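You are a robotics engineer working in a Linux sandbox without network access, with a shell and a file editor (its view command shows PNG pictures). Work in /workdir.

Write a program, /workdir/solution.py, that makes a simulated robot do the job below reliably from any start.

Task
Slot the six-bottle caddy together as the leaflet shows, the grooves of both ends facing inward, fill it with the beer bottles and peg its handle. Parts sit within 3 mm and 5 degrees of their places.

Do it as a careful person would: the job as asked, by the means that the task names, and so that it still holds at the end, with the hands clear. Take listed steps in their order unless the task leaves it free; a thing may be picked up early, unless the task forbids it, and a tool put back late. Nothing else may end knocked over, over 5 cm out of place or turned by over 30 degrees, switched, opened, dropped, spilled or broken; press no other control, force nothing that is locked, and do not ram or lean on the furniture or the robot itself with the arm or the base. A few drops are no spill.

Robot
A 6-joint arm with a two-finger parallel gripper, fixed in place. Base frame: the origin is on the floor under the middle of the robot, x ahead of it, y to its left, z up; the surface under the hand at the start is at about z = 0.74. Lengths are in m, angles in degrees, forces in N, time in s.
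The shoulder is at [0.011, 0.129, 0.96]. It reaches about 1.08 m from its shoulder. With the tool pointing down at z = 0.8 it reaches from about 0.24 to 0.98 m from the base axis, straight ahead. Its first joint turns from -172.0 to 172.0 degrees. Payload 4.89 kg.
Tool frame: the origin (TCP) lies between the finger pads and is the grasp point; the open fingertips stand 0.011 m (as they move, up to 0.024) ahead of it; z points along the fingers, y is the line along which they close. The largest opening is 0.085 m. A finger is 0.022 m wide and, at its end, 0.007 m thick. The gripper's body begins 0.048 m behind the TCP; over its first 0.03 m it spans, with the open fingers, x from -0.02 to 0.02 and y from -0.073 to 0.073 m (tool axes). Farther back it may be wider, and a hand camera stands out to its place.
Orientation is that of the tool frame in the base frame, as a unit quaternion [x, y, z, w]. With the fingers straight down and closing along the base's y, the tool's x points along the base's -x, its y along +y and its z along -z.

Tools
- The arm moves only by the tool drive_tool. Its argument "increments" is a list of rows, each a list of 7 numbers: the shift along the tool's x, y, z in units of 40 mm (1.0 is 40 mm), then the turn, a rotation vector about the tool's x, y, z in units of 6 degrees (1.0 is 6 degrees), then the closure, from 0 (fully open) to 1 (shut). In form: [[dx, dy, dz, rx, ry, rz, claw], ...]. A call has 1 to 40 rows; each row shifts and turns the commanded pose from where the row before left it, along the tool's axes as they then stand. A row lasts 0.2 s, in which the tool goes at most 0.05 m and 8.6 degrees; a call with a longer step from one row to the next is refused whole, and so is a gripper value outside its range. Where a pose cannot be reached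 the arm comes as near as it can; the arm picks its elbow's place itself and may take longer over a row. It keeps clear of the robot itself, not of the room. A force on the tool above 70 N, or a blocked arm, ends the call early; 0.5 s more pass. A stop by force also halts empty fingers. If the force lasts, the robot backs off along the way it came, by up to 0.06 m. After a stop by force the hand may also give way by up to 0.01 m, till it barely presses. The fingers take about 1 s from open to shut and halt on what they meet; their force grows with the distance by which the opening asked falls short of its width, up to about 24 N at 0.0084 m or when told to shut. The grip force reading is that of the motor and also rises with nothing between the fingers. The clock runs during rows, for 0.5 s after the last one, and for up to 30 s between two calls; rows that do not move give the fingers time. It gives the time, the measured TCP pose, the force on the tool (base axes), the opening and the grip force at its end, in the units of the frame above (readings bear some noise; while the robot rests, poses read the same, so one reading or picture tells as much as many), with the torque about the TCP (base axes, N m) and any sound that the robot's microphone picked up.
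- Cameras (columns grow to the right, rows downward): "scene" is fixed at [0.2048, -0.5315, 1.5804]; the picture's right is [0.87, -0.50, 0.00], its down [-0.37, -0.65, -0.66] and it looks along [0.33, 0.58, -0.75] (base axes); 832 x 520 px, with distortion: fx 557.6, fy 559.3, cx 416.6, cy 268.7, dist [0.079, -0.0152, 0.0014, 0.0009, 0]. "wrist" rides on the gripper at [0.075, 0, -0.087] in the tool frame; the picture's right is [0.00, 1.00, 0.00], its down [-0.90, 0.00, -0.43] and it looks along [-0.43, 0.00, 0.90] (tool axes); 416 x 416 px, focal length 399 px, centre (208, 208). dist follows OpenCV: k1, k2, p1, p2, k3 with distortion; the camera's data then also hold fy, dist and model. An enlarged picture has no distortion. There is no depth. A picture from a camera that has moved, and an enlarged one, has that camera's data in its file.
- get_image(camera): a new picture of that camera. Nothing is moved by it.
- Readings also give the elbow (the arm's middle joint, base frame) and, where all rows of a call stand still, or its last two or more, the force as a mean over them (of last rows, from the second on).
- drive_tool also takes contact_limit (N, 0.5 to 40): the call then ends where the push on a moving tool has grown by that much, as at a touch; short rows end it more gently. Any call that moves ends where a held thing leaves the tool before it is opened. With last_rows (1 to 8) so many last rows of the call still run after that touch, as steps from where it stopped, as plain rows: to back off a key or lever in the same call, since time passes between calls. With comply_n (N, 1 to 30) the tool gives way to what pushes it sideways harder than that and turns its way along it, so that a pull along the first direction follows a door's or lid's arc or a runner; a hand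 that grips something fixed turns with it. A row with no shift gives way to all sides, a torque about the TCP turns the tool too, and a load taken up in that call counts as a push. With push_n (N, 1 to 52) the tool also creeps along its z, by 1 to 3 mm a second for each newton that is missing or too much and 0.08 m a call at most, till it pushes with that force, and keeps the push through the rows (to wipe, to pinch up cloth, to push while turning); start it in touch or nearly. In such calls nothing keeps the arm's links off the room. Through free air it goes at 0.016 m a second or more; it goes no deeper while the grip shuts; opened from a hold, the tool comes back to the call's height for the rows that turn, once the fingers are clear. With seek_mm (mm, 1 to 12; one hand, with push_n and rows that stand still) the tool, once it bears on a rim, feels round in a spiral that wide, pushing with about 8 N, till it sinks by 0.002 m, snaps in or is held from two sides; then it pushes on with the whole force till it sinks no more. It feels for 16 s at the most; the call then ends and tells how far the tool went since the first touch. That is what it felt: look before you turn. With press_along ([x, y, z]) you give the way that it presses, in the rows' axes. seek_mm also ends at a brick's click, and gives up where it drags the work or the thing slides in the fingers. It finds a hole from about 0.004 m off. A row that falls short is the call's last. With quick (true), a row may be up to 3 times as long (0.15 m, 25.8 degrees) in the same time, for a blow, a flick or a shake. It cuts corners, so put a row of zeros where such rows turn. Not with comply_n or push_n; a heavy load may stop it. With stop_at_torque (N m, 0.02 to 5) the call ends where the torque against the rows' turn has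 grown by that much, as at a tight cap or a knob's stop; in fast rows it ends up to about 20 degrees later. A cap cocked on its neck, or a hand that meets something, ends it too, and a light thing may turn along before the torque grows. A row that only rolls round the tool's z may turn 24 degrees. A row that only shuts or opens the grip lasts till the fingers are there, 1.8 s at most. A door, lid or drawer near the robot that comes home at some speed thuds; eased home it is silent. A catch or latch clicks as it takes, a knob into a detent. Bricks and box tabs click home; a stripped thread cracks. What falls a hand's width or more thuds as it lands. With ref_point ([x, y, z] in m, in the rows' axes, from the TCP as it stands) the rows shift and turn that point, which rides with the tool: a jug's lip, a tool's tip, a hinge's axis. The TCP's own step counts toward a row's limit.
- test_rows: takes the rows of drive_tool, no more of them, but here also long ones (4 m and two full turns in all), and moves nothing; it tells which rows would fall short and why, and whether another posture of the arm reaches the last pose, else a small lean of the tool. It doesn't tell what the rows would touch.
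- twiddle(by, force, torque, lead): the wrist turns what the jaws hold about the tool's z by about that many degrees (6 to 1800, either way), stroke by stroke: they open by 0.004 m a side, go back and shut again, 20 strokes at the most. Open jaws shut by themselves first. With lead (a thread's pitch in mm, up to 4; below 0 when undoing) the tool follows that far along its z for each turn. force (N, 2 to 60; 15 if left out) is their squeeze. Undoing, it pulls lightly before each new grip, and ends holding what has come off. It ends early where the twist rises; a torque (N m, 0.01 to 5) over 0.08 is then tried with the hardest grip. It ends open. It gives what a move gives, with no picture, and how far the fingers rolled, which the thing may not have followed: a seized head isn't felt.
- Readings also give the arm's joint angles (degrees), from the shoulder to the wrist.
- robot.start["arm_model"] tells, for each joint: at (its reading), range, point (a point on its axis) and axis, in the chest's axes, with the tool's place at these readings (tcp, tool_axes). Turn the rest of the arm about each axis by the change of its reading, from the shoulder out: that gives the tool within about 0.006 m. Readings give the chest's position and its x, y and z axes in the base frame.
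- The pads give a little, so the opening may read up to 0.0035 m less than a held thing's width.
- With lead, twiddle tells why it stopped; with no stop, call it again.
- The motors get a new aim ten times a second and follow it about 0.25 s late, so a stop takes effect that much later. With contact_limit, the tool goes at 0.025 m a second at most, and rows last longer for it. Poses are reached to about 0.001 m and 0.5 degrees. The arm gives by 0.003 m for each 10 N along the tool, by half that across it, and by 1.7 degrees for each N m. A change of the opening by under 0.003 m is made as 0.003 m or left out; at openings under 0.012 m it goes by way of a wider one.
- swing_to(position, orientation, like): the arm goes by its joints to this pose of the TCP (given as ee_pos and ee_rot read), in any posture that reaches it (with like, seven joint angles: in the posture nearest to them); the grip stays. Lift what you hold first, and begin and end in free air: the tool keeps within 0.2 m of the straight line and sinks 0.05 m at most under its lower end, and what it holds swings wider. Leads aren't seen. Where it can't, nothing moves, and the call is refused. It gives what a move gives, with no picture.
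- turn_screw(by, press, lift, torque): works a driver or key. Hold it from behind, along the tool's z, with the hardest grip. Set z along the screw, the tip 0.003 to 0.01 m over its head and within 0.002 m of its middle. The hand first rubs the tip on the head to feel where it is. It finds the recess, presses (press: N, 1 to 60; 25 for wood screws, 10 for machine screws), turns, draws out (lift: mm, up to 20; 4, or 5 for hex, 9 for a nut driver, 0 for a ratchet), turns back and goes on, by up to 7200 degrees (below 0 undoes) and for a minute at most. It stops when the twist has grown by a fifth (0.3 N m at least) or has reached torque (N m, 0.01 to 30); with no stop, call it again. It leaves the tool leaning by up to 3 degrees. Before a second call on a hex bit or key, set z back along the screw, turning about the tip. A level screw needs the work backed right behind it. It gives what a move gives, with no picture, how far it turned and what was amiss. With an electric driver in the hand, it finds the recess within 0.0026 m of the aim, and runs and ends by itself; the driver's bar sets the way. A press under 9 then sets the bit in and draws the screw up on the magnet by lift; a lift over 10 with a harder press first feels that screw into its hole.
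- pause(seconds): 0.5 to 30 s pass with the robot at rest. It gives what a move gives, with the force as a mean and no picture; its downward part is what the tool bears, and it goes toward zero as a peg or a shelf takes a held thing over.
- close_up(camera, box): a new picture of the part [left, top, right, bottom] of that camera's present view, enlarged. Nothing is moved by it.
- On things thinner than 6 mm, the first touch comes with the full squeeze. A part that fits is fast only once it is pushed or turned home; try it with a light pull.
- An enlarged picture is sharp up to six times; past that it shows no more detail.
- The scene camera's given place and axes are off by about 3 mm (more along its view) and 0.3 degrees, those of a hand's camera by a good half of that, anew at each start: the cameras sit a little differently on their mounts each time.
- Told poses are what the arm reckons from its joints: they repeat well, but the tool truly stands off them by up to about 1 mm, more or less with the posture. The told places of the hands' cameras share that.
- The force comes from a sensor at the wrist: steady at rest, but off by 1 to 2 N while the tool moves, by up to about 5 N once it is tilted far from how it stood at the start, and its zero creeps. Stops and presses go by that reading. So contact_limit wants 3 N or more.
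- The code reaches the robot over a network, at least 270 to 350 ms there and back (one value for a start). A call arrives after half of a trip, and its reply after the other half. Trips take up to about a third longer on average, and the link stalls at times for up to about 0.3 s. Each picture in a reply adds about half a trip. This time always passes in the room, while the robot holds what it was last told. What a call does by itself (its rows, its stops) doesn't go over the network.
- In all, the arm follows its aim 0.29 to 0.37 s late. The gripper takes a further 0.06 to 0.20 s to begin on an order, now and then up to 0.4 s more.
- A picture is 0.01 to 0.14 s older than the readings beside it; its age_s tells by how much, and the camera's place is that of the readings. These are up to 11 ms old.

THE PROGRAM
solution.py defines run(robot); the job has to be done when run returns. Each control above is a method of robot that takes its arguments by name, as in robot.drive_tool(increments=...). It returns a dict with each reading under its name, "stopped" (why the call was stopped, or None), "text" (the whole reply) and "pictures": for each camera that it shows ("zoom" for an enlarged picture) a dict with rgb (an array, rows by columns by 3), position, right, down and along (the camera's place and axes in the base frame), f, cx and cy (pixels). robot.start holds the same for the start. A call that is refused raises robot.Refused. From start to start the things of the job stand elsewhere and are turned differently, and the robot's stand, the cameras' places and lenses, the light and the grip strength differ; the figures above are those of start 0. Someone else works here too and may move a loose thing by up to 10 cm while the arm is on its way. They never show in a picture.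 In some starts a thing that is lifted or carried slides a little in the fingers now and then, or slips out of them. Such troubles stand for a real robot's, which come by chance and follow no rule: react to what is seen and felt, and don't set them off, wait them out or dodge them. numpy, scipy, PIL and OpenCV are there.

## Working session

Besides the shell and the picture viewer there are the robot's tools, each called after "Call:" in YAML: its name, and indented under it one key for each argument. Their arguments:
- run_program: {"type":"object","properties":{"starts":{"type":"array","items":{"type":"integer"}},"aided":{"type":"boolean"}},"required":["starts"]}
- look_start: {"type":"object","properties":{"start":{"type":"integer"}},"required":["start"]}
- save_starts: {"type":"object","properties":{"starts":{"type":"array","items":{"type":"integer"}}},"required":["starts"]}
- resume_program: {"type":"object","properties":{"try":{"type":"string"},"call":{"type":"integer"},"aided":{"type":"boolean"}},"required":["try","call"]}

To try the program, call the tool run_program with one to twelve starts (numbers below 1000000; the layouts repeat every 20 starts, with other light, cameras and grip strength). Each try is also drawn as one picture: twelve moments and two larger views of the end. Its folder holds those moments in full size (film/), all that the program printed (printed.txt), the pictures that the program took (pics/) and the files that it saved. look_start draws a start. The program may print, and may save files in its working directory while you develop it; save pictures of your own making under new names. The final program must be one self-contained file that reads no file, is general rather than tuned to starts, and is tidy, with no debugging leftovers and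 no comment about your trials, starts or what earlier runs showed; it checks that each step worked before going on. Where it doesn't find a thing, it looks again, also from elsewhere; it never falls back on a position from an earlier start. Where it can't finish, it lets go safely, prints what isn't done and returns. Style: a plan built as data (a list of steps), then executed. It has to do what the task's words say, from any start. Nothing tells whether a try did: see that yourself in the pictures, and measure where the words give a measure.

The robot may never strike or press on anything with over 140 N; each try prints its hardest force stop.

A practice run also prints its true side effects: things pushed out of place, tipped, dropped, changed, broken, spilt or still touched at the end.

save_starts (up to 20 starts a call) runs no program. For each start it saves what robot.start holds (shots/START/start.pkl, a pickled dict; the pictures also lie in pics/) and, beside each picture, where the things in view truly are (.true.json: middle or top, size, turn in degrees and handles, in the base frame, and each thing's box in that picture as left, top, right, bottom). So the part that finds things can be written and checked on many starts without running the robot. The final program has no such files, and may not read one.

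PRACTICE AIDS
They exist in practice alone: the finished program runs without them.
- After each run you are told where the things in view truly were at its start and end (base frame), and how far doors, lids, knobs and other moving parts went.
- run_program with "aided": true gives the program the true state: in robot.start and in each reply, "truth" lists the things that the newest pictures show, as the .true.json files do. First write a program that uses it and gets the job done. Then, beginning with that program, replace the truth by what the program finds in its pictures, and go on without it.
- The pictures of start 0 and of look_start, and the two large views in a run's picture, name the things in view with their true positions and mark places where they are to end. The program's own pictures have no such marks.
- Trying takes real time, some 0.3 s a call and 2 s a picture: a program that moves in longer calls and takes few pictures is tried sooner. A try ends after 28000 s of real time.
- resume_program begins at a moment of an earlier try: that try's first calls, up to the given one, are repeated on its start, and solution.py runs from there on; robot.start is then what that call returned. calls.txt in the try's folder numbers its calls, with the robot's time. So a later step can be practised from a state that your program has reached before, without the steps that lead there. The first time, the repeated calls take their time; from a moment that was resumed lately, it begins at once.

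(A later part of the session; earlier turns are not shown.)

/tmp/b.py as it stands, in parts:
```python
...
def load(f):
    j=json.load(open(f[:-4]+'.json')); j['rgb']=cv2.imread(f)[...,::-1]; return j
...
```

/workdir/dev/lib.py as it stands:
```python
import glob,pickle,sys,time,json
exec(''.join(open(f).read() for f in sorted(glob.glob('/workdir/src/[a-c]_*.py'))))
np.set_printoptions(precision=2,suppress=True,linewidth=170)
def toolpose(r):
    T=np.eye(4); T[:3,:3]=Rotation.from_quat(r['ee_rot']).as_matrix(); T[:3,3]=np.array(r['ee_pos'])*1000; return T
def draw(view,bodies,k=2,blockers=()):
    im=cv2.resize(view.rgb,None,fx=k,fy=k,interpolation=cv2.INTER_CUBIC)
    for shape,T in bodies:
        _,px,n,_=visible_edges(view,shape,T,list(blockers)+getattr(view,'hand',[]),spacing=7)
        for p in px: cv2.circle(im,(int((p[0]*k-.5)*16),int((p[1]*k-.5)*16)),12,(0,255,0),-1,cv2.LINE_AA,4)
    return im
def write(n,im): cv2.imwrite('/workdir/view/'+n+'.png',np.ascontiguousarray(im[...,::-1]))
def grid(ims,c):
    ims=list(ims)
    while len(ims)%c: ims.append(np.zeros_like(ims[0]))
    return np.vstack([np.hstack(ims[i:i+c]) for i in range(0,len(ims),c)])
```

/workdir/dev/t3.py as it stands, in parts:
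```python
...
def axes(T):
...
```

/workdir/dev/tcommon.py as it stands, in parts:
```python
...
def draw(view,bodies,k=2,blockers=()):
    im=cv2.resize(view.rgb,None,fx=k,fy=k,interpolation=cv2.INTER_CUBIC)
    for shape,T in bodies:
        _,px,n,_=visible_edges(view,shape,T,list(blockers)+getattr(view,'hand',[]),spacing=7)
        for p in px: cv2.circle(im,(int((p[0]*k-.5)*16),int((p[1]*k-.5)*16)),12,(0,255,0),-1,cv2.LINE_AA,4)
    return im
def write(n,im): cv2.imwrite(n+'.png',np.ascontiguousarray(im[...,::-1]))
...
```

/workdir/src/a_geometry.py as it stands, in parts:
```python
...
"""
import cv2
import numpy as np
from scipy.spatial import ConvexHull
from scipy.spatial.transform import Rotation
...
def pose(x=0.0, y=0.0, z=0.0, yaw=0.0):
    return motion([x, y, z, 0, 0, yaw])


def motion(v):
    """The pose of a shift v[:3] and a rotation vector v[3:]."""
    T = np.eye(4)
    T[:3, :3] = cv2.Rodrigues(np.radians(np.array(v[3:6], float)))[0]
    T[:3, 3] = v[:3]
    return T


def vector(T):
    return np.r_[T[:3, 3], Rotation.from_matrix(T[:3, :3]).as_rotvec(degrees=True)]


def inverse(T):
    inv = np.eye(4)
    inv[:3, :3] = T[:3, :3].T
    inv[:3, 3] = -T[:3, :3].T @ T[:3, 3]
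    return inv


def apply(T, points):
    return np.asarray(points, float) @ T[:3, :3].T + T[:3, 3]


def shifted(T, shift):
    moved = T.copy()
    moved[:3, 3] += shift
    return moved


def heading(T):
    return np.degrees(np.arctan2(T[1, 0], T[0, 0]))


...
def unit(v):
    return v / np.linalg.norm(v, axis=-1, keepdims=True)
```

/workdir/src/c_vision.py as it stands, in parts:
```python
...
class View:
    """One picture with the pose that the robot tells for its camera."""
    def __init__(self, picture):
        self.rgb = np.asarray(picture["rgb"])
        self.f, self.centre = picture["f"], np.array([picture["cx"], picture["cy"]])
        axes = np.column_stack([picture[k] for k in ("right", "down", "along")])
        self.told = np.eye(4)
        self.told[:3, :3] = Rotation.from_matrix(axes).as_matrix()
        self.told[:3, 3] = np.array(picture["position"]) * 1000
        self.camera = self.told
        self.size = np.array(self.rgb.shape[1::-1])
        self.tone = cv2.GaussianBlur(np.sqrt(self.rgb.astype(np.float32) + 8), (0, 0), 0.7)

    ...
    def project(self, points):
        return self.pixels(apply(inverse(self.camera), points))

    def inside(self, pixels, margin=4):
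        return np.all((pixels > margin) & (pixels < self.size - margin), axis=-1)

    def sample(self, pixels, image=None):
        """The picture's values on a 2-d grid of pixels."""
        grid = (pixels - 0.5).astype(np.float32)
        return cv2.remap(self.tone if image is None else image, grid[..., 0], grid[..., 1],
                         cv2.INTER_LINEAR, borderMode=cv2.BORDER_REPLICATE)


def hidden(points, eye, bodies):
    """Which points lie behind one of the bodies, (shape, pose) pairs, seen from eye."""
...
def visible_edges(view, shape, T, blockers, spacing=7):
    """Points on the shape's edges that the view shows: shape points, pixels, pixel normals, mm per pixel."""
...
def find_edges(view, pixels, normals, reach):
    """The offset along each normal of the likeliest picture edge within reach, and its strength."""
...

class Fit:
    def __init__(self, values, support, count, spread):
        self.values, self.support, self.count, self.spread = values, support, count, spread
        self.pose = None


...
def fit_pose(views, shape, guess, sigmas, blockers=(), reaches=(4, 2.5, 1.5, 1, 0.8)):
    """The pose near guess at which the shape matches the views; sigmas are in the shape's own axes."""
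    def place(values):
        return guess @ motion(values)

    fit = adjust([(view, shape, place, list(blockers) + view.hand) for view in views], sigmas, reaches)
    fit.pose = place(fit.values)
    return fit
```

```bash
cd /workdir && python3 - <<'E'
s=open('src/a_geometry.py').read()
s=s.replace('''import cv2
import numpy as np
''','''from dataclasses import dataclass, field
from functools import lru_cache
from itertools import product

import cv2
import numpy as np
''').replace('''def heading(T):''','''def along(T, x=0.0, y=0.0, z=0.0):
    """T shifted along its own axes."""
    return T @ pose(x, y, z)


def heading(T):''')
s+='''UP = np.array([0.0, 0.0, 1.0])


'''
open('src/a_geometry.py','w').write(s)
E
cat > src/b_shapes.py <<'E'
# ---------------------------------------------------------------- shapes

class Shape:
    """Straight edges and round sections about z to look for, and convex solids that block and hide."""

    def __init__(self):
        self.edges, self.tubes, self.solids = [], [], []
        self.skin = np.zeros((0, 3))

    def line(self, *points):
        self.edges += [np.array(pair, float) for pair in zip(points, points[1:])]
        return self

    def loop(self, *points):
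        return self.line(*points, points[0])

    def rim(self, xs, ys, z):
        return self.loop((xs[0], ys[0], z), (xs[1], ys[0], z), (xs[1], ys[1], z), (xs[0], ys[1], z))

    def ring(self, radius, z, x=0.0, y=0.0):
        return self.loop(*(circle(radius * 1.005, z, 24) + [x, y, 0]))

    def solid(self, points):
        hull = ConvexHull(points)
        self.solids.append(np.unique(hull.equations.round(6), axis=0))
        sides = hull.points[np.concatenate([hull.simplices[:, pair] for pair in ([0, 1], [1, 2], [2, 0])])]
        skin = np.concatenate([self.skin, hull.points, spaced(sides, 7.0)[0]])
        self.skin = skin[np.unique(np.floor(skin / 6), axis=0, return_index=True)[1]]
        return self

    def block(self, xs, ys, zs):
        return self.solid(list(product(xs, ys, zs)))

    def box(self, xs, ys, zs):
        """A block with the edges of its top and sides."""
        self.rim(xs, ys, zs[1])
        for x, y in product(xs, ys):
            self.line((x, y, zs[0]), (x, y, zs[1]))
        return self.block(xs, ys, zs)

    def tube(self, low, high, outlined=True):
        """A round section between two (radius, z) pairs."""
        if outlined:
            self.tubes.append((low, high))
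        return self.solid(np.concatenate([circle(*low, 12), circle(*high, 12)]))

    def add(self, other, T):
        self.edges += [apply(T, edge) for edge in other.edges]
        self.solids += [planes @ inverse(T) for planes in other.solids]
        self.skin = np.concatenate([self.skin, apply(T, other.skin)])
        return self

    def outline(self, spacing, eye):
        """Points along the edges and along the round sections' outlines as seen from eye, with tangents."""
        edges = list(self.edges)
        for low, high in self.tubes:
            slope = (high[0] - low[0]) / (high[1] - low[1])
            share = (low[0] + slope * (eye[2] - low[1])) / max(np.hypot(*eye[:2]), 1e-6)
            if abs(share) < 0.9:
                for a in np.arctan2(eye[1], eye[0]) + np.arccos(share) * np.array([-1, 1]):
                    edges.append(np.array([(r * np.cos(a), r * np.sin(a), z) for r, z in (low, high)]))
        return spaced(np.array(edges), spacing)


def spaced(edges, spacing):
    spans = edges[:, 1] - edges[:, 0]
    counts = np.maximum(1, (np.linalg.norm(spans, axis=1) / spacing).astype(int))
    index = np.repeat(np.arange(len(edges)), counts)
    share = (np.arange(len(index)) - np.repeat(np.cumsum(counts) - counts, counts) + 0.5) / counts[index]
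    return edges[index, 0] + share[:, None] * spans[index], unit(spans)[index]


def circle(radius, z, count):
    turn = np.arange(count) * 2 * np.pi / count
    return np.column_stack([radius * np.cos(turn), radius * np.sin(turn), np.full(count, z)])


def about(half, middle=0.0):
    return middle - half, middle + half


TABLE_Z, FLOOR_Z, TRAY_Z = 740.0, 758.0, 760.0
END_X, GROOVE_Y, NOTCH_X, PEG_X = 102.3, 65.75, 33.6, 116.3
TENON, SHOULDER, HOLE_Z, END_TOP = 15.0, 90.0, 178.0, 203.0
HANDLE_HALF, HANDLE_HEIGHT = 130.3, 19.6


def floor_shape():
    """Origin: the middle of the top face; x runs from end to end."""
    shape = Shape().rim(about(123.1), about(85), 0).block(about(123), about(85), (-18, 0))
    for x in (-END_X, END_X):
        shape.rim(about(6.2, x), about(45.3), 0)
    return shape.rim(about(93.5), about(4.85), 0)


def end_shape():
    """Origin: where the tenon meets the board; the grooves face +x."""
    shape, t = Shape(), 5.8
    half = [(56, SHOULDER), (25, 165.7), (25, 191.8), (14.8, END_TOP)]
    profile = half + [(-y, z) for y, z in half[::-1]]
    for x in (-t, t):
        shape.line(*[(x, y, z) for y, z in profile])
        shape.loop(*[(x, y * 8.05, HOLE_Z + z * 10.7) for y, z in ((-1, -1), (1, -1), (1, 1), (-1, 1))])
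    for side in (-1, 1):
        near, far = side * (GROOVE_Y - 3.55), side * (GROOVE_Y + 3.55)
        top = [(-t, side * 56), (-t, side * 79), (t, side * 79), (t, far), (0.5, far), (0.5, near), (t, near),
               (t, side * 56)]
        shape.line(*[(x, y, SHOULDER) for x, y in top])
        for x, y in top[1:4] + top[6:7]:
            shape.line((x, y, 0), (x, y, SHOULDER))
        shape.line((-t, side * 14.8, END_TOP), (t, side * 14.8, END_TOP))
    shape.block(about(t), about(79), (0, SHOULDER)).block(about(t), about(45), (-TENON, 0))
    shape.solid([(x, y, z) for x in (-t, t) for y, z in profile[:2] + profile[-2:]])
    return shape.solid([(x, y, z) for x in (-t, t) for y, z in profile[1:-1]])


def long_divider_shape():
    """Origin: the middle of the top edge; the notches open upward."""
    shape, xs = Shape(), [-92.7, *about(5.3, -NOTCH_X), *about(5.3, NOTCH_X), 92.7]
    for span in zip(xs[::2], xs[1::2]):
        shape.box(span, about(4.35), (-30, 0))
    for x, y in product(xs[::5], about(4.35)):
        shape.line((x, y, -30), (x, y, -55))
    return shape.block(xs[::5], about(4.35), (-66, -30))


def short_divider_shape():
    """Origin: the middle of the top edge; the notch opens downward."""
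    return Shape().box(about(61.1), about(4.35), (-49, 0)).block(about(61.1), about(4.35), (-60, -49))


def slat_shape():
    """Origin: the middle of the top edge."""
    return Shape().box(about(100.4), about(2.85), (-17, 0)).block(about(100.4), about(2.85), (-28, -17))


def handle_shape():
    """Origin: the middle of the top face."""
    xs, ys = about(HANDLE_HALF), about(7.3)
    shape = Shape().box(xs, ys, (-HANDLE_HEIGHT, 0)).rim(xs, ys, -HANDLE_HEIGHT)
    return shape.ring(4.05, 0, -PEG_X).ring(4.05, 0, PEG_X)


def bottle_shape():
    """Origin: the middle of the cap's top."""
    shape = Shape().ring(14.6, -5.5).tube((14.6, -6), (12.8, 0), False)
    profile = [(26, -166), (26, -85), (23, -67), (15.2, -48), (13.2, -33), (11.5, -6)]
    for low, high in zip(profile, profile[1:]):
        shape.tube(low, high)
    return shape


def peg_shape():
    """Origin: the middle of the head's top."""
    shape = Shape().ring(5.1, 0).tube((6.5, -1.5), (5.1, 0), False)
    return shape.tube((6.5, -28), (6.5, -1.5)).tube((3.5, -43.5), (3.5, -28))


FLOOR, END, SLAT, HANDLE = floor_shape(), end_shape(), slat_shape(), handle_shape()
LONG_DIVIDER, SHORT_DIVIDER, BOTTLE, PEG = long_divider_shape(), short_divider_shape(), bottle_shape(), peg_shape()
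TRAY = Shape().rim(about(154), about(144), 0).block(about(154), about(144), (TABLE_Z - TRAY_Z, 0))
TABLE = Shape().block((330, 1500), about(1200), (-40, 0))


def fingertip(opening):
    """How far the fingertips stand ahead of the TCP."""
    return float(np.interp(opening, [0, 15, 30, 45, 60, 85], [24, 23.8, 22.8, 21, 18.2, 11]))


@lru_cache(maxsize=None)
def fingers(opening, margin=0.0):
    """The fingers and their links in the tool frame."""
    shape, gap, tip = Shape(), opening / 2 - margin / 2, fingertip(opening) + margin
    wide, back = np.interp(opening, [10, 40, 85], [64, 68, 69]), np.interp(opening, [10, 40, 85], [-64, -72, -87])
    finger = [(gap, tip), (gap + 7.5 + margin, tip), (gap + 13 + margin, tip - 14), (gap + 13 + margin, tip - 40),
              (gap, tip - 40)]
    links = [(gap, tip - 37), (gap + 15, tip - 37), (gap + 33, tip - 41), (gap + 34, tip - 47), (wide, back + 3),
             (wide, back - 7), (30, -95), (6, -58)]
    for side in (-1, 1):
        shape.solid([(x, side * y, z) for x in about(11 + margin) for y, z in finger])
        shape.solid([(x, side * y, z) for x in about(19 + margin) for y, z in links])
    return shape


def palm_shape():
    """The gripper's body with its camera, in the tool frame."""
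    shape = Shape().block(about(20), about(42), (-85, -48)).tube((40, -200), (40, -76), False)
    shape.block((-59, -35), about(22), (-122, -78)).block((30, 85), about(7), (-130, -98))
    return shape.block((58, 103), about(15), (-118, -73))


PALM = palm_shape()


E
python3 - <<'E'
s=open('/workdir/src/c_vision.py').read()
s=s.replace('''        self.camera = self.told
''','''        self.camera, self.tool, self.blockers = self.told, None, []
''').replace("list(blockers) + view.hand","list(blockers) + view.blockers")
s+='''def edge_field(view, xs, ys, z, cell):
    """How strongly and in which direction edges run on the level z, as doubled-angle vectors on a grid."""
    fine = [(v[:, None] + np.array([-1, 0, 1]) * cell / 3).ravel().astype(np.float32) for v in (xs, ys)]
    to_camera = inverse(view.camera).astype(np.float32)
    pixels = view.pixels(fine[0][:, None, None] * to_camera[:3, 0] + fine[1][None, :, None] * to_camera[:3, 1]
                         + z * to_camera[:3, 2] + to_camera[:3, 3])
    image = view.sample(pixels)
    dx, dy = cv2.Sobel(image, -1, 0, 1, scale=0.125), cv2.Sobel(image, -1, 1, 0, scale=0.125)
    xx, yy, xy = (np.einsum("ijk,ijk->ij", a, b) for a, b in ((dx, dx), (dy, dy), (dx, dy)))
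    weight = view.inside(pixels) / (xx + yy + 0.06)
    doubled = np.dstack([(yy - xx) * weight, -2 * xy * weight]).astype(np.float32)
    return cv2.GaussianBlur(doubled, (0, 0), 2.0)[1::3, 1::3]


def search(views, shape, stances, xs, ys, cell, count=6):
    """The poses, out of the stances moved anywhere within xs and ys, at which the views best show the shape."""
    pad = int(max(np.abs(apply(T, shape.skin)[:, :2]).max() for T in stances) / cell) + 2
    grid = [np.arange(low - pad * cell, high + (pad + 1) * cell, cell) for low, high in (xs, ys)]
    rows, columns = (len(g) - 2 * pad for g in grid)
    middle = np.array([np.mean(xs), np.mean(ys), 0])
    fields, found = {}, []
    for stance in stances:
        score, T = np.zeros((rows, columns), np.float32), shifted(stance, middle)
        for view in views:
            eye = view.camera[:3, 3]
            points, tangents = shape.outline(2.5 * cell, apply(inverse(T), eye))
            points, tangents = apply(T, points), tangents @ T[:3, :3].T
            keep = ~hidden(points, eye, [(shape, T)])
            for point, tangent in zip(points[keep], tangents[keep]):
                level = round(point[2] / cell) * cell
                if (view, level) not in fields:
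                    fields[view, level] = edge_field(view, *grid, level, cell)
                slant = (point - eye) / (point[2] - eye[2])
                i, j = np.clip(np.round((point - middle + slant * (level - point[2]))[:2] / cell).astype(int) + pad,
                               0, 2 * pad)
                angle = 2 * np.arctan2(*(tangent - slant * tangent[2])[1::-1])
                patch = fields[view, level][i:i + rows, j:j + columns]
                score += patch[..., 0] * np.float32(np.cos(angle)) + patch[..., 1] * np.float32(np.sin(angle))
        peaks = np.argwhere(score == cv2.dilate(score, np.ones((7, 7))))
        for i, j in peaks[np.argsort(-score[tuple(peaks.T)])[:count]]:
            found.append((score[i, j], shifted(stance, [grid[0][i + pad], grid[1][j + pad], 0])))
    best = []
    for _, T in sorted(found, key=lambda pair: -pair[0]):
        if len(best) < count and all(travel(shape, T, other) > 4 * cell for other in best):
            best.append(T)
    return best


def travel(shape, A, B):
    """The farthest that any point of the shape lies apart between two poses."""
    return np.linalg.norm(apply(A, shape.skin) - apply(B, shape.skin), axis=1).max()


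'''
open('/workdir/src/c_vision.py','w').write(s)
E
sed -i "s/getattr(view,'hand',\[\])/view.blockers/" dev/lib.py dev/tcommon.py
sed -n 1,30p dev/dims.py
```

```text
from lib import *
from scipy.optimize import least_squares
MOUNT=np.eye(4); MOUNT[:3,:3]=np.column_stack([[0,1,0],[-0.9027,0,-0.4303],[-0.4303,0,0.9027]]); MOUNT[:3,3]=[75,0,-87.4]
DELTA={0:[-1.21,-1.32,-1.74,0.06,0.13,-0.02],1:[-1.63,-0.07,1.19,-0.01,-0.06,-0.1],6:[1.89,0.56,2.1,0.22,0.1,-0.33]}
def views(s,name,zoom=True):
    log=pickle.load(open(f'/workdir/runs/007_start{s}/log.pkl','rb'))
    out=[]
    for d in log:
        if d['name'] not in name: continue
        for p in (d['zooms'] if zoom else [d['pic']]):
            v=View(p); v.camera=v.told@motion(DELTA[s]); v.hand=[(hand_shape(85),v.told@inverse(MOUNT))]; out.append(v)
    return out
def fitdims(vs,build,d0,T0,sig,blockers=(),reaches=(3,2,1.2,1,0.8)):
    names=list(d0); x=np.r_[np.zeros(6),[d0[k] for k in names]]; x0=x.copy()
    S=np.r_[np.maximum(sig,1e-4),[5]*len(names)]
    for reach in reaches:
        sh=build(**dict(zip(names,x[6:]))); T=T0@motion(x[:6]); E=np.array(sh.edges); obs=[]
        for v in vs:
            P,px,n,sc=visible_edges(v,sh,T,list(blockers)+v.hand)
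            if not len(P): continue
            off,st=find_edges(v,px,n,np.maximum(reach/sc,1.5))
            D=E[:,1]-E[:,0]; t=((P[:,None]-E[None,:,0])*D).sum(2)/(D*D).sum(1)
            dist=np.linalg.norm(E[None,:,0]+np.clip(t,0,1)[...,None]*D-P[:,None],axis=2); i=dist.argmin(1)
            k=(st>0.12)&(dist.min(1)<1e-3)
            obs.append((v,i[k],t[np.arange(len(P)),i][k],n[k],((px*n).sum(1)+off)[k],sc[k]))
        def res(x):
            E=np.array(build(**dict(zip(names,x[6:]))).edges); T=T0@motion(x[:6])
            return np.concatenate([((v.project(apply(T,E[i,0]+t[:,None]*(E[i,1]-E[i,0])))*n).sum(1)-g)*sc for v,i,t,n,g,sc in obs]+[(x-x0)/S*0.3])
        r=least_squares(res,x,loss='cauchy',f_scale=max(0.2,reach/4),diff_step=None,x_scale=S); x=r.x
    print('pose',vector(T0@motion(x[:6])),{k:round(float(v),2) for k,v in zip(names,x[6:])},'mad',np.median(np.abs(r.fun)).round(3))
```

```bash
cd /workdir && cat > src/d_arm.py <<'E'
# ---------------------------------------------------------------- the arm

DOWN = np.diag([-1.0, 1.0, -1.0, 1.0])
MOUNT = np.array([[0, -0.9027, -0.4303, 75.0], [1, 0, 0, 0], [0, -0.4303, 0.9027, -87.4], [0, 0, 0, 1]])
BASE = np.array([60.0, 0.0, 960.0])
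UPPER_ARM, FOREARM, WRIST_SIDE, WRIST_STEP, HAND_LENGTH = 425.0, 392.0, 134.0, 99.8, 242.0
LINK_RADIUS, FULL_OPENING = 55.0, 85.0


def tool_pose(position, yaw=0.0, lean=0.0):
    """Fingers down, closing along the yawed y, the camera at -x; a lean above zero points them away from it."""
    return pose(*position, yaw) @ DOWN @ motion([0, 0, 0, 0, -lean, 0])


def wrist_axes(position, pointing):
    """The wrist's place from the base, the axis of the shoulder and that of the middle wrist joint."""
    wrist = position - HAND_LENGTH * pointing - BASE
    swing = np.arctan2(wrist[1], wrist[0]) - np.arcsin(min(1.0, WRIST_SIDE / np.hypot(*wrist[:2])))
    across = np.array([-np.sin(swing), np.cos(swing), 0])
    return wrist, across, unit(np.cross(pointing, across))


def roll(T):
    """The last joint's angle."""
    middle = wrist_axes(T[:3, 3], T[:3, 2])[2]
    return np.degrees(np.arctan2(middle @ T[:3, 1], -middle @ T[:3, 0]))


def rolled(position, pointing, angle):
    """The tool pose with the last joint at that angle."""
    T, x = pose(*position), -wrist_axes(position, pointing)[2]
    T[:3, :3] = np.column_stack([x, np.cross(pointing, x), pointing])
    return T @ pose(yaw=angle)


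def skeleton(T):
    """The corners of the arm from the shoulder to the hand; None where the pose is out of easy reach."""
    wrist, across, middle = wrist_axes(T[:3, 3], T[:3, 2])
    tip, ahead = wrist - WRIST_STEP * middle, np.cross(across, UP)
    span = np.hypot(tip @ ahead, tip[2])
    if not 230 < span < 806 or tip @ ahead < 90 or abs(roll(T)) > 168 or abs(across @ T[:3, 2]) > 0.9:
        return None
    rise = np.arctan2(tip[2], tip @ ahead) + np.arccos((UPPER_ARM ** 2 + span ** 2 - FOREARM ** 2) / (2 * UPPER_ARM * span))
    elbow, side = UPPER_ARM * (np.cos(rise) * ahead + np.sin(rise) * UP), WRIST_SIDE * across
    return BASE + np.array([side, elbow + side, elbow, tip - side, tip, wrist, wrist + 60 * T[:3, 2]])


def robot_bodies(T, opening):
    """The whole robot as it hides things from a camera that stands apart."""
    links, corners = Shape(), skeleton(T)
    if corners is not None:
        cube = np.array(list(product(about(LINK_RADIUS), repeat=3)))
        for a, b in zip(corners, corners[1:]):
            links.solids.append(ConvexHull(np.concatenate([a + cube, b + cube])).equations)
    return [(fingers(round(opening), 2.0), T), (PALM, T), (links, np.eye(4))]


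def between(A, B, step=40.0, turn=7.0):
    """Evenly spaced poses after A up to B."""
    change = vector(inverse(A) @ B)
    count = max(1, int(np.ceil(max(np.linalg.norm(change[:3]) / step, np.linalg.norm(change[3:]) / turn))))
    return [A @ motion(change * k / count) for k in range(1, count + 1)]


def arc(A, B):
    """Poses after A up to B that swing round the base and keep the last joint within its range."""
    def state(T):
        out = T[:3, 3] - BASE
        return np.r_[np.hypot(*out[:2]), np.arctan2(out[1], out[0]), out[2], roll(T), T[:3, 2]]

    a, b = state(A), state(B)
    count = int(np.linalg.norm((b - a) / [30, 30 / a[0], 30, 6, 0.1, 0.1, 0.1])) + 1
    states = (a + (b - a) * k / count for k in range(1, count))
    return [rolled(BASE + [s[0] * np.cos(s[1]), s[0] * np.sin(s[1]), s[2]], unit(s[4:]), s[3]) for s in states] + [B]


class Arm:
    """Moves the tool and takes pictures; poses are in the frame in which the hand camera is placed."""

    def __init__(self, robot):
        self.robot, self.reply = robot, {}
        self.pose, self.offset = np.eye(4), np.zeros(3)
        self.hand_fix, self.scene_fix = np.eye(4), np.eye(4)
        self.asked = FULL_OPENING
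        self.scene = robot.start["pictures"]["scene"]
        self.note(robot.start)
        self.hand_view(robot.start["pictures"]["wrist"])

    def note(self, reply):
        self.pose = self.pose.copy()
        if list(reply["ee_rot"]) != list(self.reply.get("ee_rot", ())):
            self.pose[:3, :3] = Rotation.from_quat(reply["ee_rot"]).as_matrix()
        self.pose[:3, 3] = np.array(reply["ee_pos"]) * 1000 + self.offset
        self.force, self.torque = np.array(reply["contact_force"]), np.array(reply["wrist_torque"])
        self.width, self.reply = reply["width"] * 1000, reply

    def drive(self, path, **options):
        """Runs the tool through the poses of path, one row each; tells why it stopped early, if it did."""
        claw = float(np.clip(1 - self.asked / FULL_OPENING, 0, 1))
        rows = [[*map(float, vector(inverse(a) @ b) / [40, 40, 40, 6, 6, 6]), claw]
                for a, b in zip([self.pose] + path, path)]
        for first in range(0, len(rows), 40):
            self.note(self.robot.drive_tool(increments=rows[first:first + 40], **options))
            if self.reply["stopped"]:
                break
        return self.reply["stopped"]

    def move(self, target, step=10.0, **options):
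        return self.drive(between(self.pose, target, step, step / 4), **options)

    def shift(self, offset, step=10.0, **options):
        return self.move(shifted(self.pose, offset), step, **options)

    def grip(self, opening):
        self.asked = opening
        self.drive([self.pose])

    def hand_view(self, picture):
        view = View(picture)
        view.camera, view.tool = view.told @ self.hand_fix, view.told @ inverse(MOUNT)
        view.blockers = [(fingers(round(self.width), 2.0), view.tool)]
        self.offset += view.tool[:3, 3] - self.pose[:3, 3]
        self.pose = view.tool
        return view

    def zoom(self, camera, pixels, size, least):
        """An enlarged picture of the square round the pixels, in a picture of that size."""
        low, high = pixels.min(0), pixels.max(0)
        side = int(np.clip((high - low).max() * 1.1, least, min(size)))
        corner = np.clip((low + high - side) / 2, 0, np.array(size) - side).astype(int)
        return self.robot.close_up(camera=camera, box=[*map(int, corner), *map(int, corner + side)])["pictures"]["zoom"]

    def look(self, points=None, least=110):
        """A picture from the hand camera, enlarged round the points if there are any."""
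        if points is None:
            return self.hand_view(self.robot.get_image(camera="wrist")["pictures"]["wrist"])
        local = apply(inverse(self.pose @ MOUNT @ self.hand_fix), points)
        pixels = np.clip(208 + 399.2 * local[:, :2] / np.maximum(local[:, 2:], 1), 0, 416)
        return self.hand_view(self.zoom("wrist", pixels, (416, 416), least))

    def look_from_afar(self, points):
        """An enlarged picture of the points from the scene camera."""
        whole = View(self.scene)
        whole.camera = self.scene_fix @ whole.told
        view = View(self.zoom("scene", whole.project(points), whole.size, 80))
        view.camera, view.blockers = self.scene_fix @ view.told, robot_bodies(self.pose, self.width)
        return view


E
cat > src/e_room.py <<'E'
# ---------------------------------------------------------------- routes

CRUISE_Z = 1010.0


@dataclass(eq=False)
class Thing:
    shape: Shape
    pose: np.ndarray
    kind: object = None
    seat: np.ndarray = None


class Room:
    """What stands where, and ways for the hand through it; a load is a thing with its pose in the tool frame."""

    def __init__(self):
        self.things = [Thing(TABLE, pose(z=TABLE_Z))]

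    def add(self, *fields):
        self.things.append(Thing(*fields))
        return self.things[-1]

    def bodies(self, *but):
        return [(thing.shape, thing.pose) for thing in self.things if thing not in but]

    def gaps(self, poses, opening, load=None, but=(), most=40.0):
        """For each tool pose, how far robot and load stay from everything; below zero in touch or out of reach."""
        skin = np.concatenate([PALM.skin, fingers(round(opening)).skin]
                              + ([apply(load[1], load[0].shape.skin)] if load else []))
        bodies = [(shape, inverse(T), apply(T, shape.skin))
                  for shape, T in self.bodies(*but, *(load or ())[:1])]
        lows, highs = (np.array([pick(points, axis=0) for _, _, points in bodies]) for pick in (np.min, np.max))
        result = np.full(len(poses), most)
        for k, T in enumerate(poses):
            corners = skeleton(T)
            if corners is None:
                result[k] = -1000
                continue
            links = spaced(np.stack([corners[2:-1], corners[3:]], 1), 30.0)[0]
            for points, radius in ((apply(T, skin), 0), (links, LINK_RADIUS)):
                reach = most + radius
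                for b in np.flatnonzero(np.all((lows < points.max(0) + reach) & (highs > points.min(0) - reach), 1)):
                    near = points[np.all((points > lows[b] - reach) & (points < highs[b] + reach), 1)]
                    local = apply(bodies[b][1], near).T
                    for planes in bodies[b][0].solids if len(near) else ():
                        result[k] = min(result[k], (planes[:, :3] @ local + planes[:, 3:]).max(0).min() - radius)
        return result

    def route(self, start, goal, opening, load=None):
        """Rows from start to goal, high above the table where the reach allows, and slower close to things."""
        ends = self.gaps([start, goal], opening, load)
        if ends[1] < 0:
            return None
        for stops in self.detours(start, goal, load):
            path = [start]
            for stop in stops + [goal]:
                path += arc(path[-1], stop) if travel(PALM, path[-1], stop) > 0.01 else []
            if any(skeleton(T) is None for T in path[1:]):
                continue
            gaps = self.gaps(path, opening, load)
            aside = np.array([[np.hypot(*(T - end)[:2, 3]) + abs(roll(T) - roll(end)) for end in (start, goal)]
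                              for T in path])
            if np.all(gaps >= np.minimum(15, (np.minimum(ends - 1, 1.5) + 0.3 * aside).min(1))):
                steps = np.clip(np.minimum(gaps[:-1], gaps[1:]), 8, 40)
                return [T for a, b, step in zip(path, path[1:], steps) for T in between(a, b, step, step / 5)] + [goal]
        return None

    def detours(self, start, goal, load):
        """Lists of stops between start and goal, the plainest first."""
        if travel(PALM, start, goal) < 100:
            yield []
        skin = np.concatenate([fingers(0).skin] + ([apply(load[1], load[0].shape.skin)] if load else []))
        hang = max(T[2, 3] - apply(T, skin)[:, 2].min() for T in (start, goal))
        lowest = max(start[2, 3], goal[2, 3])
        heights = [*np.arange(CRUISE_Z + hang, lowest, -30), lowest]
        for height, inward in product(heights, (0, 100, 200)):
            first, last = (raised(T, height) for T in (start, goal))
            yield [first, drawn_in(first, height, inward), drawn_in(last, height, inward), last]


def raised(T, height):
    """T lifted toward that height as far as the arm reaches."""
    for z in np.arange(height, T[2, 3], -10):
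        if skeleton(lifted := shifted(T, UP * (z - T[2, 3]))) is not None:
            return lifted
    return T


def drawn_in(T, height, least):
    """T at that height, drawn toward the base by least or as much more as the arm needs."""
    inward = unit((BASE - T[:3, 3]) * [1, 1, 0])
    for way in range(least, 400, 10):
        moved = rolled(T[:3, 3] + inward * way + UP * (height - T[2, 3]), T[:3, 2], roll(T))
        if skeleton(moved) is not None:
            return moved
    return T


E
cat > /tmp/a.py <<'E'
exec(open('/workdir/dev/lib.py').read())
print([(n,len(globals()[n].skin)) for n in 'FLOOR END SLAT HANDLE BOTTLE PEG PALM TABLE TRAY'.split()],len(fingers(20).skin))
for n in range(20):
    s=pickle.load(open(f'shots/{n}/start.pkl','rb')); p=s['pictures']['scene']; print(p.get('model'),p['dist'][:2],end=' ')
for st in (0,1,6):
    log=pickle.load(open(f'runs/007_start{st}/log.pkl','rb'))
    print(log[0].keys())
    D=[];E=[]
    for d in log:
        T=View(d['pic']).told@inverse(MOUNT); r=[v for v in d.values() if isinstance(v,dict) and 'ee_pos' in v]
        e=T[:3,3]-np.array((r[0] if r else d)['ee_pos'])*1000; D.append(e); E.append(T[:3,:3].T@e)
    print(np.mean(D,0),np.std(D,0),np.mean(E,0),np.std(E,0))
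E
sed -i 's/\[a-c\]_/[a-z]_/' dev/lib.py; python3 /tmp/a.py
```

```text
[('FLOOR', 406), ('END', 387), ('SLAT', 244), ('HANDLE', 298), ('BOTTLE', 563), ('PEG', 63), ('PALM', 879), ('TABLE', 3727), ('TRAY', 607)] 443
radial [ 0.08 -0.02] radial [ 0.08 -0.02] radial [ 0.08 -0.02] radial [ 0.08 -0.02] radial [ 0.08 -0.02] radial [ 0.08 -0.02] radial [ 0.08 -0.02] radial [ 0.08 -0.02] radial [ 0.08 -0.02] radial [ 0.08 -0.02] radial [ 0.08 -0.02] radial [ 0.08 -0.02] radial [ 0.08 -0.02] radial [ 0.08 -0.02] radial [ 0.08 -0.02] radial [ 0.08 -0.02] radial [ 0.08 -0.02] radial [ 0.08 -0.02] radial [ 0.08 -0.02] radial [ 0.08 -0.02] dict_keys(['name', 'read', 'pic', 'keys', 'zooms'])
[-0.99  0.49  1.45] [0.16 0.18 0.2 ] [ 0.26  0.34 -1.44] [0.8  0.67 0.26]
dict_keys(['name', 'read', 'pic', 'keys', 'zooms'])
[ 0.58 -0.87  1.49] [0.1  0.13 0.18] [-0.25 -0.44 -1.48] [0.66 0.69 0.21]
dict_keys(['name', 'read', 'pic', 'keys', 'zooms'])
[0.64 0.21 0.98] [0.14 0.13 0.15] [-0.22  0.01 -0.95] [0.5  0.49 0.19]
```

```bash
cd /workdir && python3 - <<'E'
s=open('src/d_arm.py').read()
s=s.replace('''        self.offset += view.tool[:3, 3] - self.pose[:3, 3]
''','''        self.offset += gain * (view.tool[:3, 3] - np.array(self.reply["ee_pos"]) * 1000 - self.offset)
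''').replace("def hand_view(self, picture):","def hand_view(self, picture, gain=0.2):").replace('["wrist"])\n\n    def note','["wrist"], 1.0)\n\n    def note')
open('src/d_arm.py','w').write(s)
s=open('src/c_vision.py').read()
a=s.index('class Fit:'); b=s.index('def edge_field')
s=s[:a]+'''@dataclass
class Fit:
    """Fitted values and how sure they are; for each sighting, the edge points in view and those that agree."""
    values: np.ndarray
    spread: np.ndarray
    shown: np.ndarray
    agreed: np.ndarray
    pose: np.ndarray = None

    def support(self, which=slice(None)):
        return self.agreed[which].sum() / (self.shown[which].sum() + 3)


def adjust(sightings, sigmas, reaches):
    """Finds the values that lay model edges on picture edges.

    A sighting is (view, shape, place, blockers); place(values) is the shape's pose as that view
    sees it. sigmas tell how far each value may be from zero, reaches how far (mm) each round looks.
    """
    sigmas = np.array(sigmas, float)
    free = np.flatnonzero(sigmas > 0)
    values, spread = np.zeros(len(sigmas)), sigmas.copy()
    for reach in reaches:
        found = []
        for k, (view, shape, place, blockers) in enumerate(sightings):
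            points, pixels, normals, scales = visible_edges(view, shape, place(values), [*blockers, *view.blockers])
            if len(points):
                offsets, strength = find_edges(view, pixels, normals, np.maximum(reach / scales, 1.5))
                goal = (pixels * normals).sum(1) + offsets
                found.append((view, place, points, normals, goal, scales, strength, np.full(len(goal), k)))
        if not found:
            return Fit(values, spread, np.zeros(len(sightings)), np.zeros(len(sightings)))

        def misses(v):
            return np.concatenate([((view.project(apply(place(v), points)) * normals).sum(1) - goal) * scales
                                   for view, place, points, normals, goal, scales, _, _ in found])

        scales, strength, owner = (np.concatenate([f[k] for f in found]) for k in (5, 6, 7))
        trust = np.clip((strength - 0.04) / 0.2, 0, 1)
        noise = np.hypot(0.15, 0.35 * scales)
        miss = misses(values)
        slopes = np.column_stack([(misses(values + 0.01 * np.eye(len(values))[k]) - miss) / 0.01 for k in free])
        change = np.zeros(len(free))
        for width in (1.0, 0.6, 0.4, 0.3, 0.3, 0.3):
            rest = miss + slopes @ change
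            weight = trust / (1 + (rest / np.maximum(width * reach, noise)) ** 2) ** 2 / noise ** 2 / 6
            normal = slopes.T @ (slopes * weight[:, None]) + np.diag(sigmas[free] ** -2)
            change = -np.linalg.solve(normal, slopes.T @ (weight * miss) + values[free] / sigmas[free] ** 2)
        values[free] += change
    spread[free] = np.sqrt(np.diag(np.linalg.inv(normal)))
    agree = (np.abs(miss + slopes @ change) < np.hypot(0.5, 0.8 * scales)) * np.clip(2 * trust, 0, 1)
    return Fit(values, spread, *(np.bincount(owner, w, len(sightings)) for w in (np.ones(len(owner)), agree)))


NEAR, WIDE = (2.5, 1.5, 1, 0.8), (8, 5, 3, 2, 1.2, 0.8)


def fit_pose(views, shape, guess, sigmas, blockers=(), reaches=WIDE):
    """The pose near guess at which the shape matches the views; sigmas are in the shape's own axes."""
    def place(values):
        return guess @ motion(values)

    fit = adjust([(view, shape, place, blockers) for view in views], sigmas, reaches)
    fit.pose = place(fit.values)
    return fit


'''+s[b:]
open('src/c_vision.py','w').write(s)
E
cat > src/f_parts.py <<'E'
# ---------------------------------------------------------------- the parts

@dataclass(eq=False)
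class Kind:
    """How one kind of part is handled."""
    name: str
    shape: Shape
    width: float    # between the pads
    opening: float  # of the fingers as they come and go
    grips: list     # tool poses in the part's frame, the best first
    turns: tuple    # turns about z that leave the part the same
    lift: float     # takes it clear of its tray
    tips: tuple     # its leading corners
    gates: tuple    # how far from its seat it can catch, each with the play there along its x, y and z
    push: float = 6.0


def grips(x, depth, leans, yaws=(0,)):
    """Tool poses with the fingertips that deep below the part's origin."""
    return [along(tool_pose([x, 0, -depth], yaw, lean), z=-fingertip(10)) for lean in leans for yaw in yaws]


def corners(xs, ys, z):
    return np.array(list(product(xs, ys, [z])), float)


ROUND = tuple(range(0, 360, 30))
LEANS = (0, -15, 15, -28, 28)
ENDS = Kind("end", END, 12, 34, grips(0, 42 - END_TOP, (*LEANS, -40, 40), (90, -90)), (0,), 26,
            corners([0], about(45), -TENON), ((TENON, (0.55, 0.9, 0)),), 10.0)
MAPLE, RED = (Kind(name, SLAT, 6, 22, grips(-28, 14, LEANS), (0, 180), 16,
                   corners(about(100), [0], -28), ((SHOULDER, (0.9, 0.5, 0)),))
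              for name in ("maple slat", "red slat"))
LONG = Kind("long divider", LONG_DIVIDER, 9, 26, grips(15, 24, LEANS), (0, 180), 16,
            corners(about(93), [0], -66), ((END_TOP + 6, (3, 9, 0)), (6, (0.6, 0.45, 0))))
SHORT = Kind("short divider", SHORT_DIVIDER, 9, 26, grips(40, 22, (-24, -32)) + grips(-40, 22, (24, 32)), (0, 180), 16,
             corners(about(20), [0], -60), ((84, (1.1, 9, 0)), (60, (1.1, 0.75, 0)), (30, (0.9, 0.75, 0))))
BOTTLES = Kind("bottle", BOTTLE, 29, 48, grips(0, 22, LEANS), ROUND, 14,
               corners([0], [0], -166), ((165, (3, 3, 0)), (84, (2.5, 2.5, 0)), (60, (2.5, 2.5, 0))), 9.0)
HANDLES = Kind("handle", HANDLE, 14.6, 26, grips(-22, 15, (25, 12, 0)) + grips(-22, 15, (0, -15), (180,)), (0, 180), 20,
               corners([HANDLE_HALF], [0], -HANDLE_HEIGHT / 2), ())
PEGS = Kind("peg", PEG, 13, 28, grips(0, 11, (0,)), ROUND, 26,
            corners([0], [0], -43.5), ((15.5, (0.45, 0.45, 0)),), 12.0)

# What each tray holds, in the frame of the middle of its top.
BOARD_TRAY = ([(MAPLE, pose(41, y, 19)) for y in range(-102, 69, 34)]
              + [(LONG, pose(-138, 0, 57, 90)), (SHORT, pose(-94, -73, 51, 90)), (SHORT, pose(-94, 73, 51, 90)),
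                 (ENDS, pose(59, 118, 0, -90))])
BOTTLE_TRAY = ([(BOTTLES, pose(x, y, 160)) for y in (18, -58) for x in (-101, -1, 99)]
               + [(HANDLES, pose(-1, 121, 29)), (ENDS, pose(59, -126, 0, 90))])
PEG_HOLES = [pose(x, 78, 28) for x in (-51, 49)]


def assembly(members):
    """One shape out of (shape, pose) pairs."""
    whole = Shape()
    for shape, T in members:
        whole.add(shape, T)
    return whole


E
cat > /tmp/a.py <<'E'
exec(open('/workdir/dev/lib.py').read())
def undist(p):
    K=np.array([[p['f'],0,p['cx']-.5],[0,p['fy'],p['cy']-.5],[0,0,1]]); K2=K.copy(); K2[1,1]=p['f']
    q=dict(p); q['rgb']=cv2.undistort(p['rgb'],K,np.array(p['dist']),None,K2); return View(q)
for n in range(0,20,3):
    s=pickle.load(open(f'shots/{n}/start.pkl','rb')); v=undist(s['pictures']['scene'])
    tr=json.load(open(glob.glob(f'shots/{n}/pics/*scene*.true.json')[0]))['things']
    f=[t for t in tr if t['name']=='caddy floor'][0]
    t0=time.time(); r=search([v],FLOOR,[pose(z=758,yaw=y) for y in range(0,180,3)],(400,950),(-550,650),4)
    print(n,f['centre'],f['yaw'],vector(r[0])[[0,1,5]],round(time.time()-t0,1),end=' ')
    for L in (BOARD_TRAY,BOTTLE_TRAY):
        sh=assembly([(TRAY,np.eye(4))]+[(k.shape,T) for k,T in L if k is not ENDS])
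        t0=time.time(); r=search([v],sh,[pose(z=760,yaw=y) for y in range(0,360,3)],(400,950),(-550,650),4)
        print(vector(r[0])[[0,1,5]],round(time.time()-t0,1),end=' ')
    print()
E
python3 /tmp/a.py
```

```text
0 [0.628, 0.085, 0.749] -153.0 [628.  74.  27.] 1.0 [572. 378.   0.] 6.3 [ 572. -218.    0.] 4.0 
3 [0.653, 0.07, 0.749] -164.0 [664.  62.  15.] 0.9 [644. 390.  -3.] 6.3 [ 656. -298.  -87.] 3.7 
6 [0.612, 0.131, 0.749] -92.0 [604. 142.  87.] 0.9 [588. 446.  -3.] 5.9 [ 564. -146.    0.] 3.6 
9 [0.738, 0.189, 0.749] -92.0 [736. 190.  87.] 0.9 [720. 494.   0.] 6.0 [ 692. -110.    0.] 3.8 
12 [0.7, 0.037, 0.749] -80.0 [700.  38.  99.] 0.8 [672. 350.   0.] 6.1 [724. 382. 180.] 3.8 
15 [0.773, 0.065, 0.749] 174.0 [768.  58. 174.] 0.9 [716. 390. -15.] 6.3 [ 692. -230.    0.] 3.8 
18 [0.7, 0.078, 0.749] -173.0 [704.  70.   6.] 0.9 [692. 386.  -3.] 6.2 [ 660. -230.    9.] 4.1 
```

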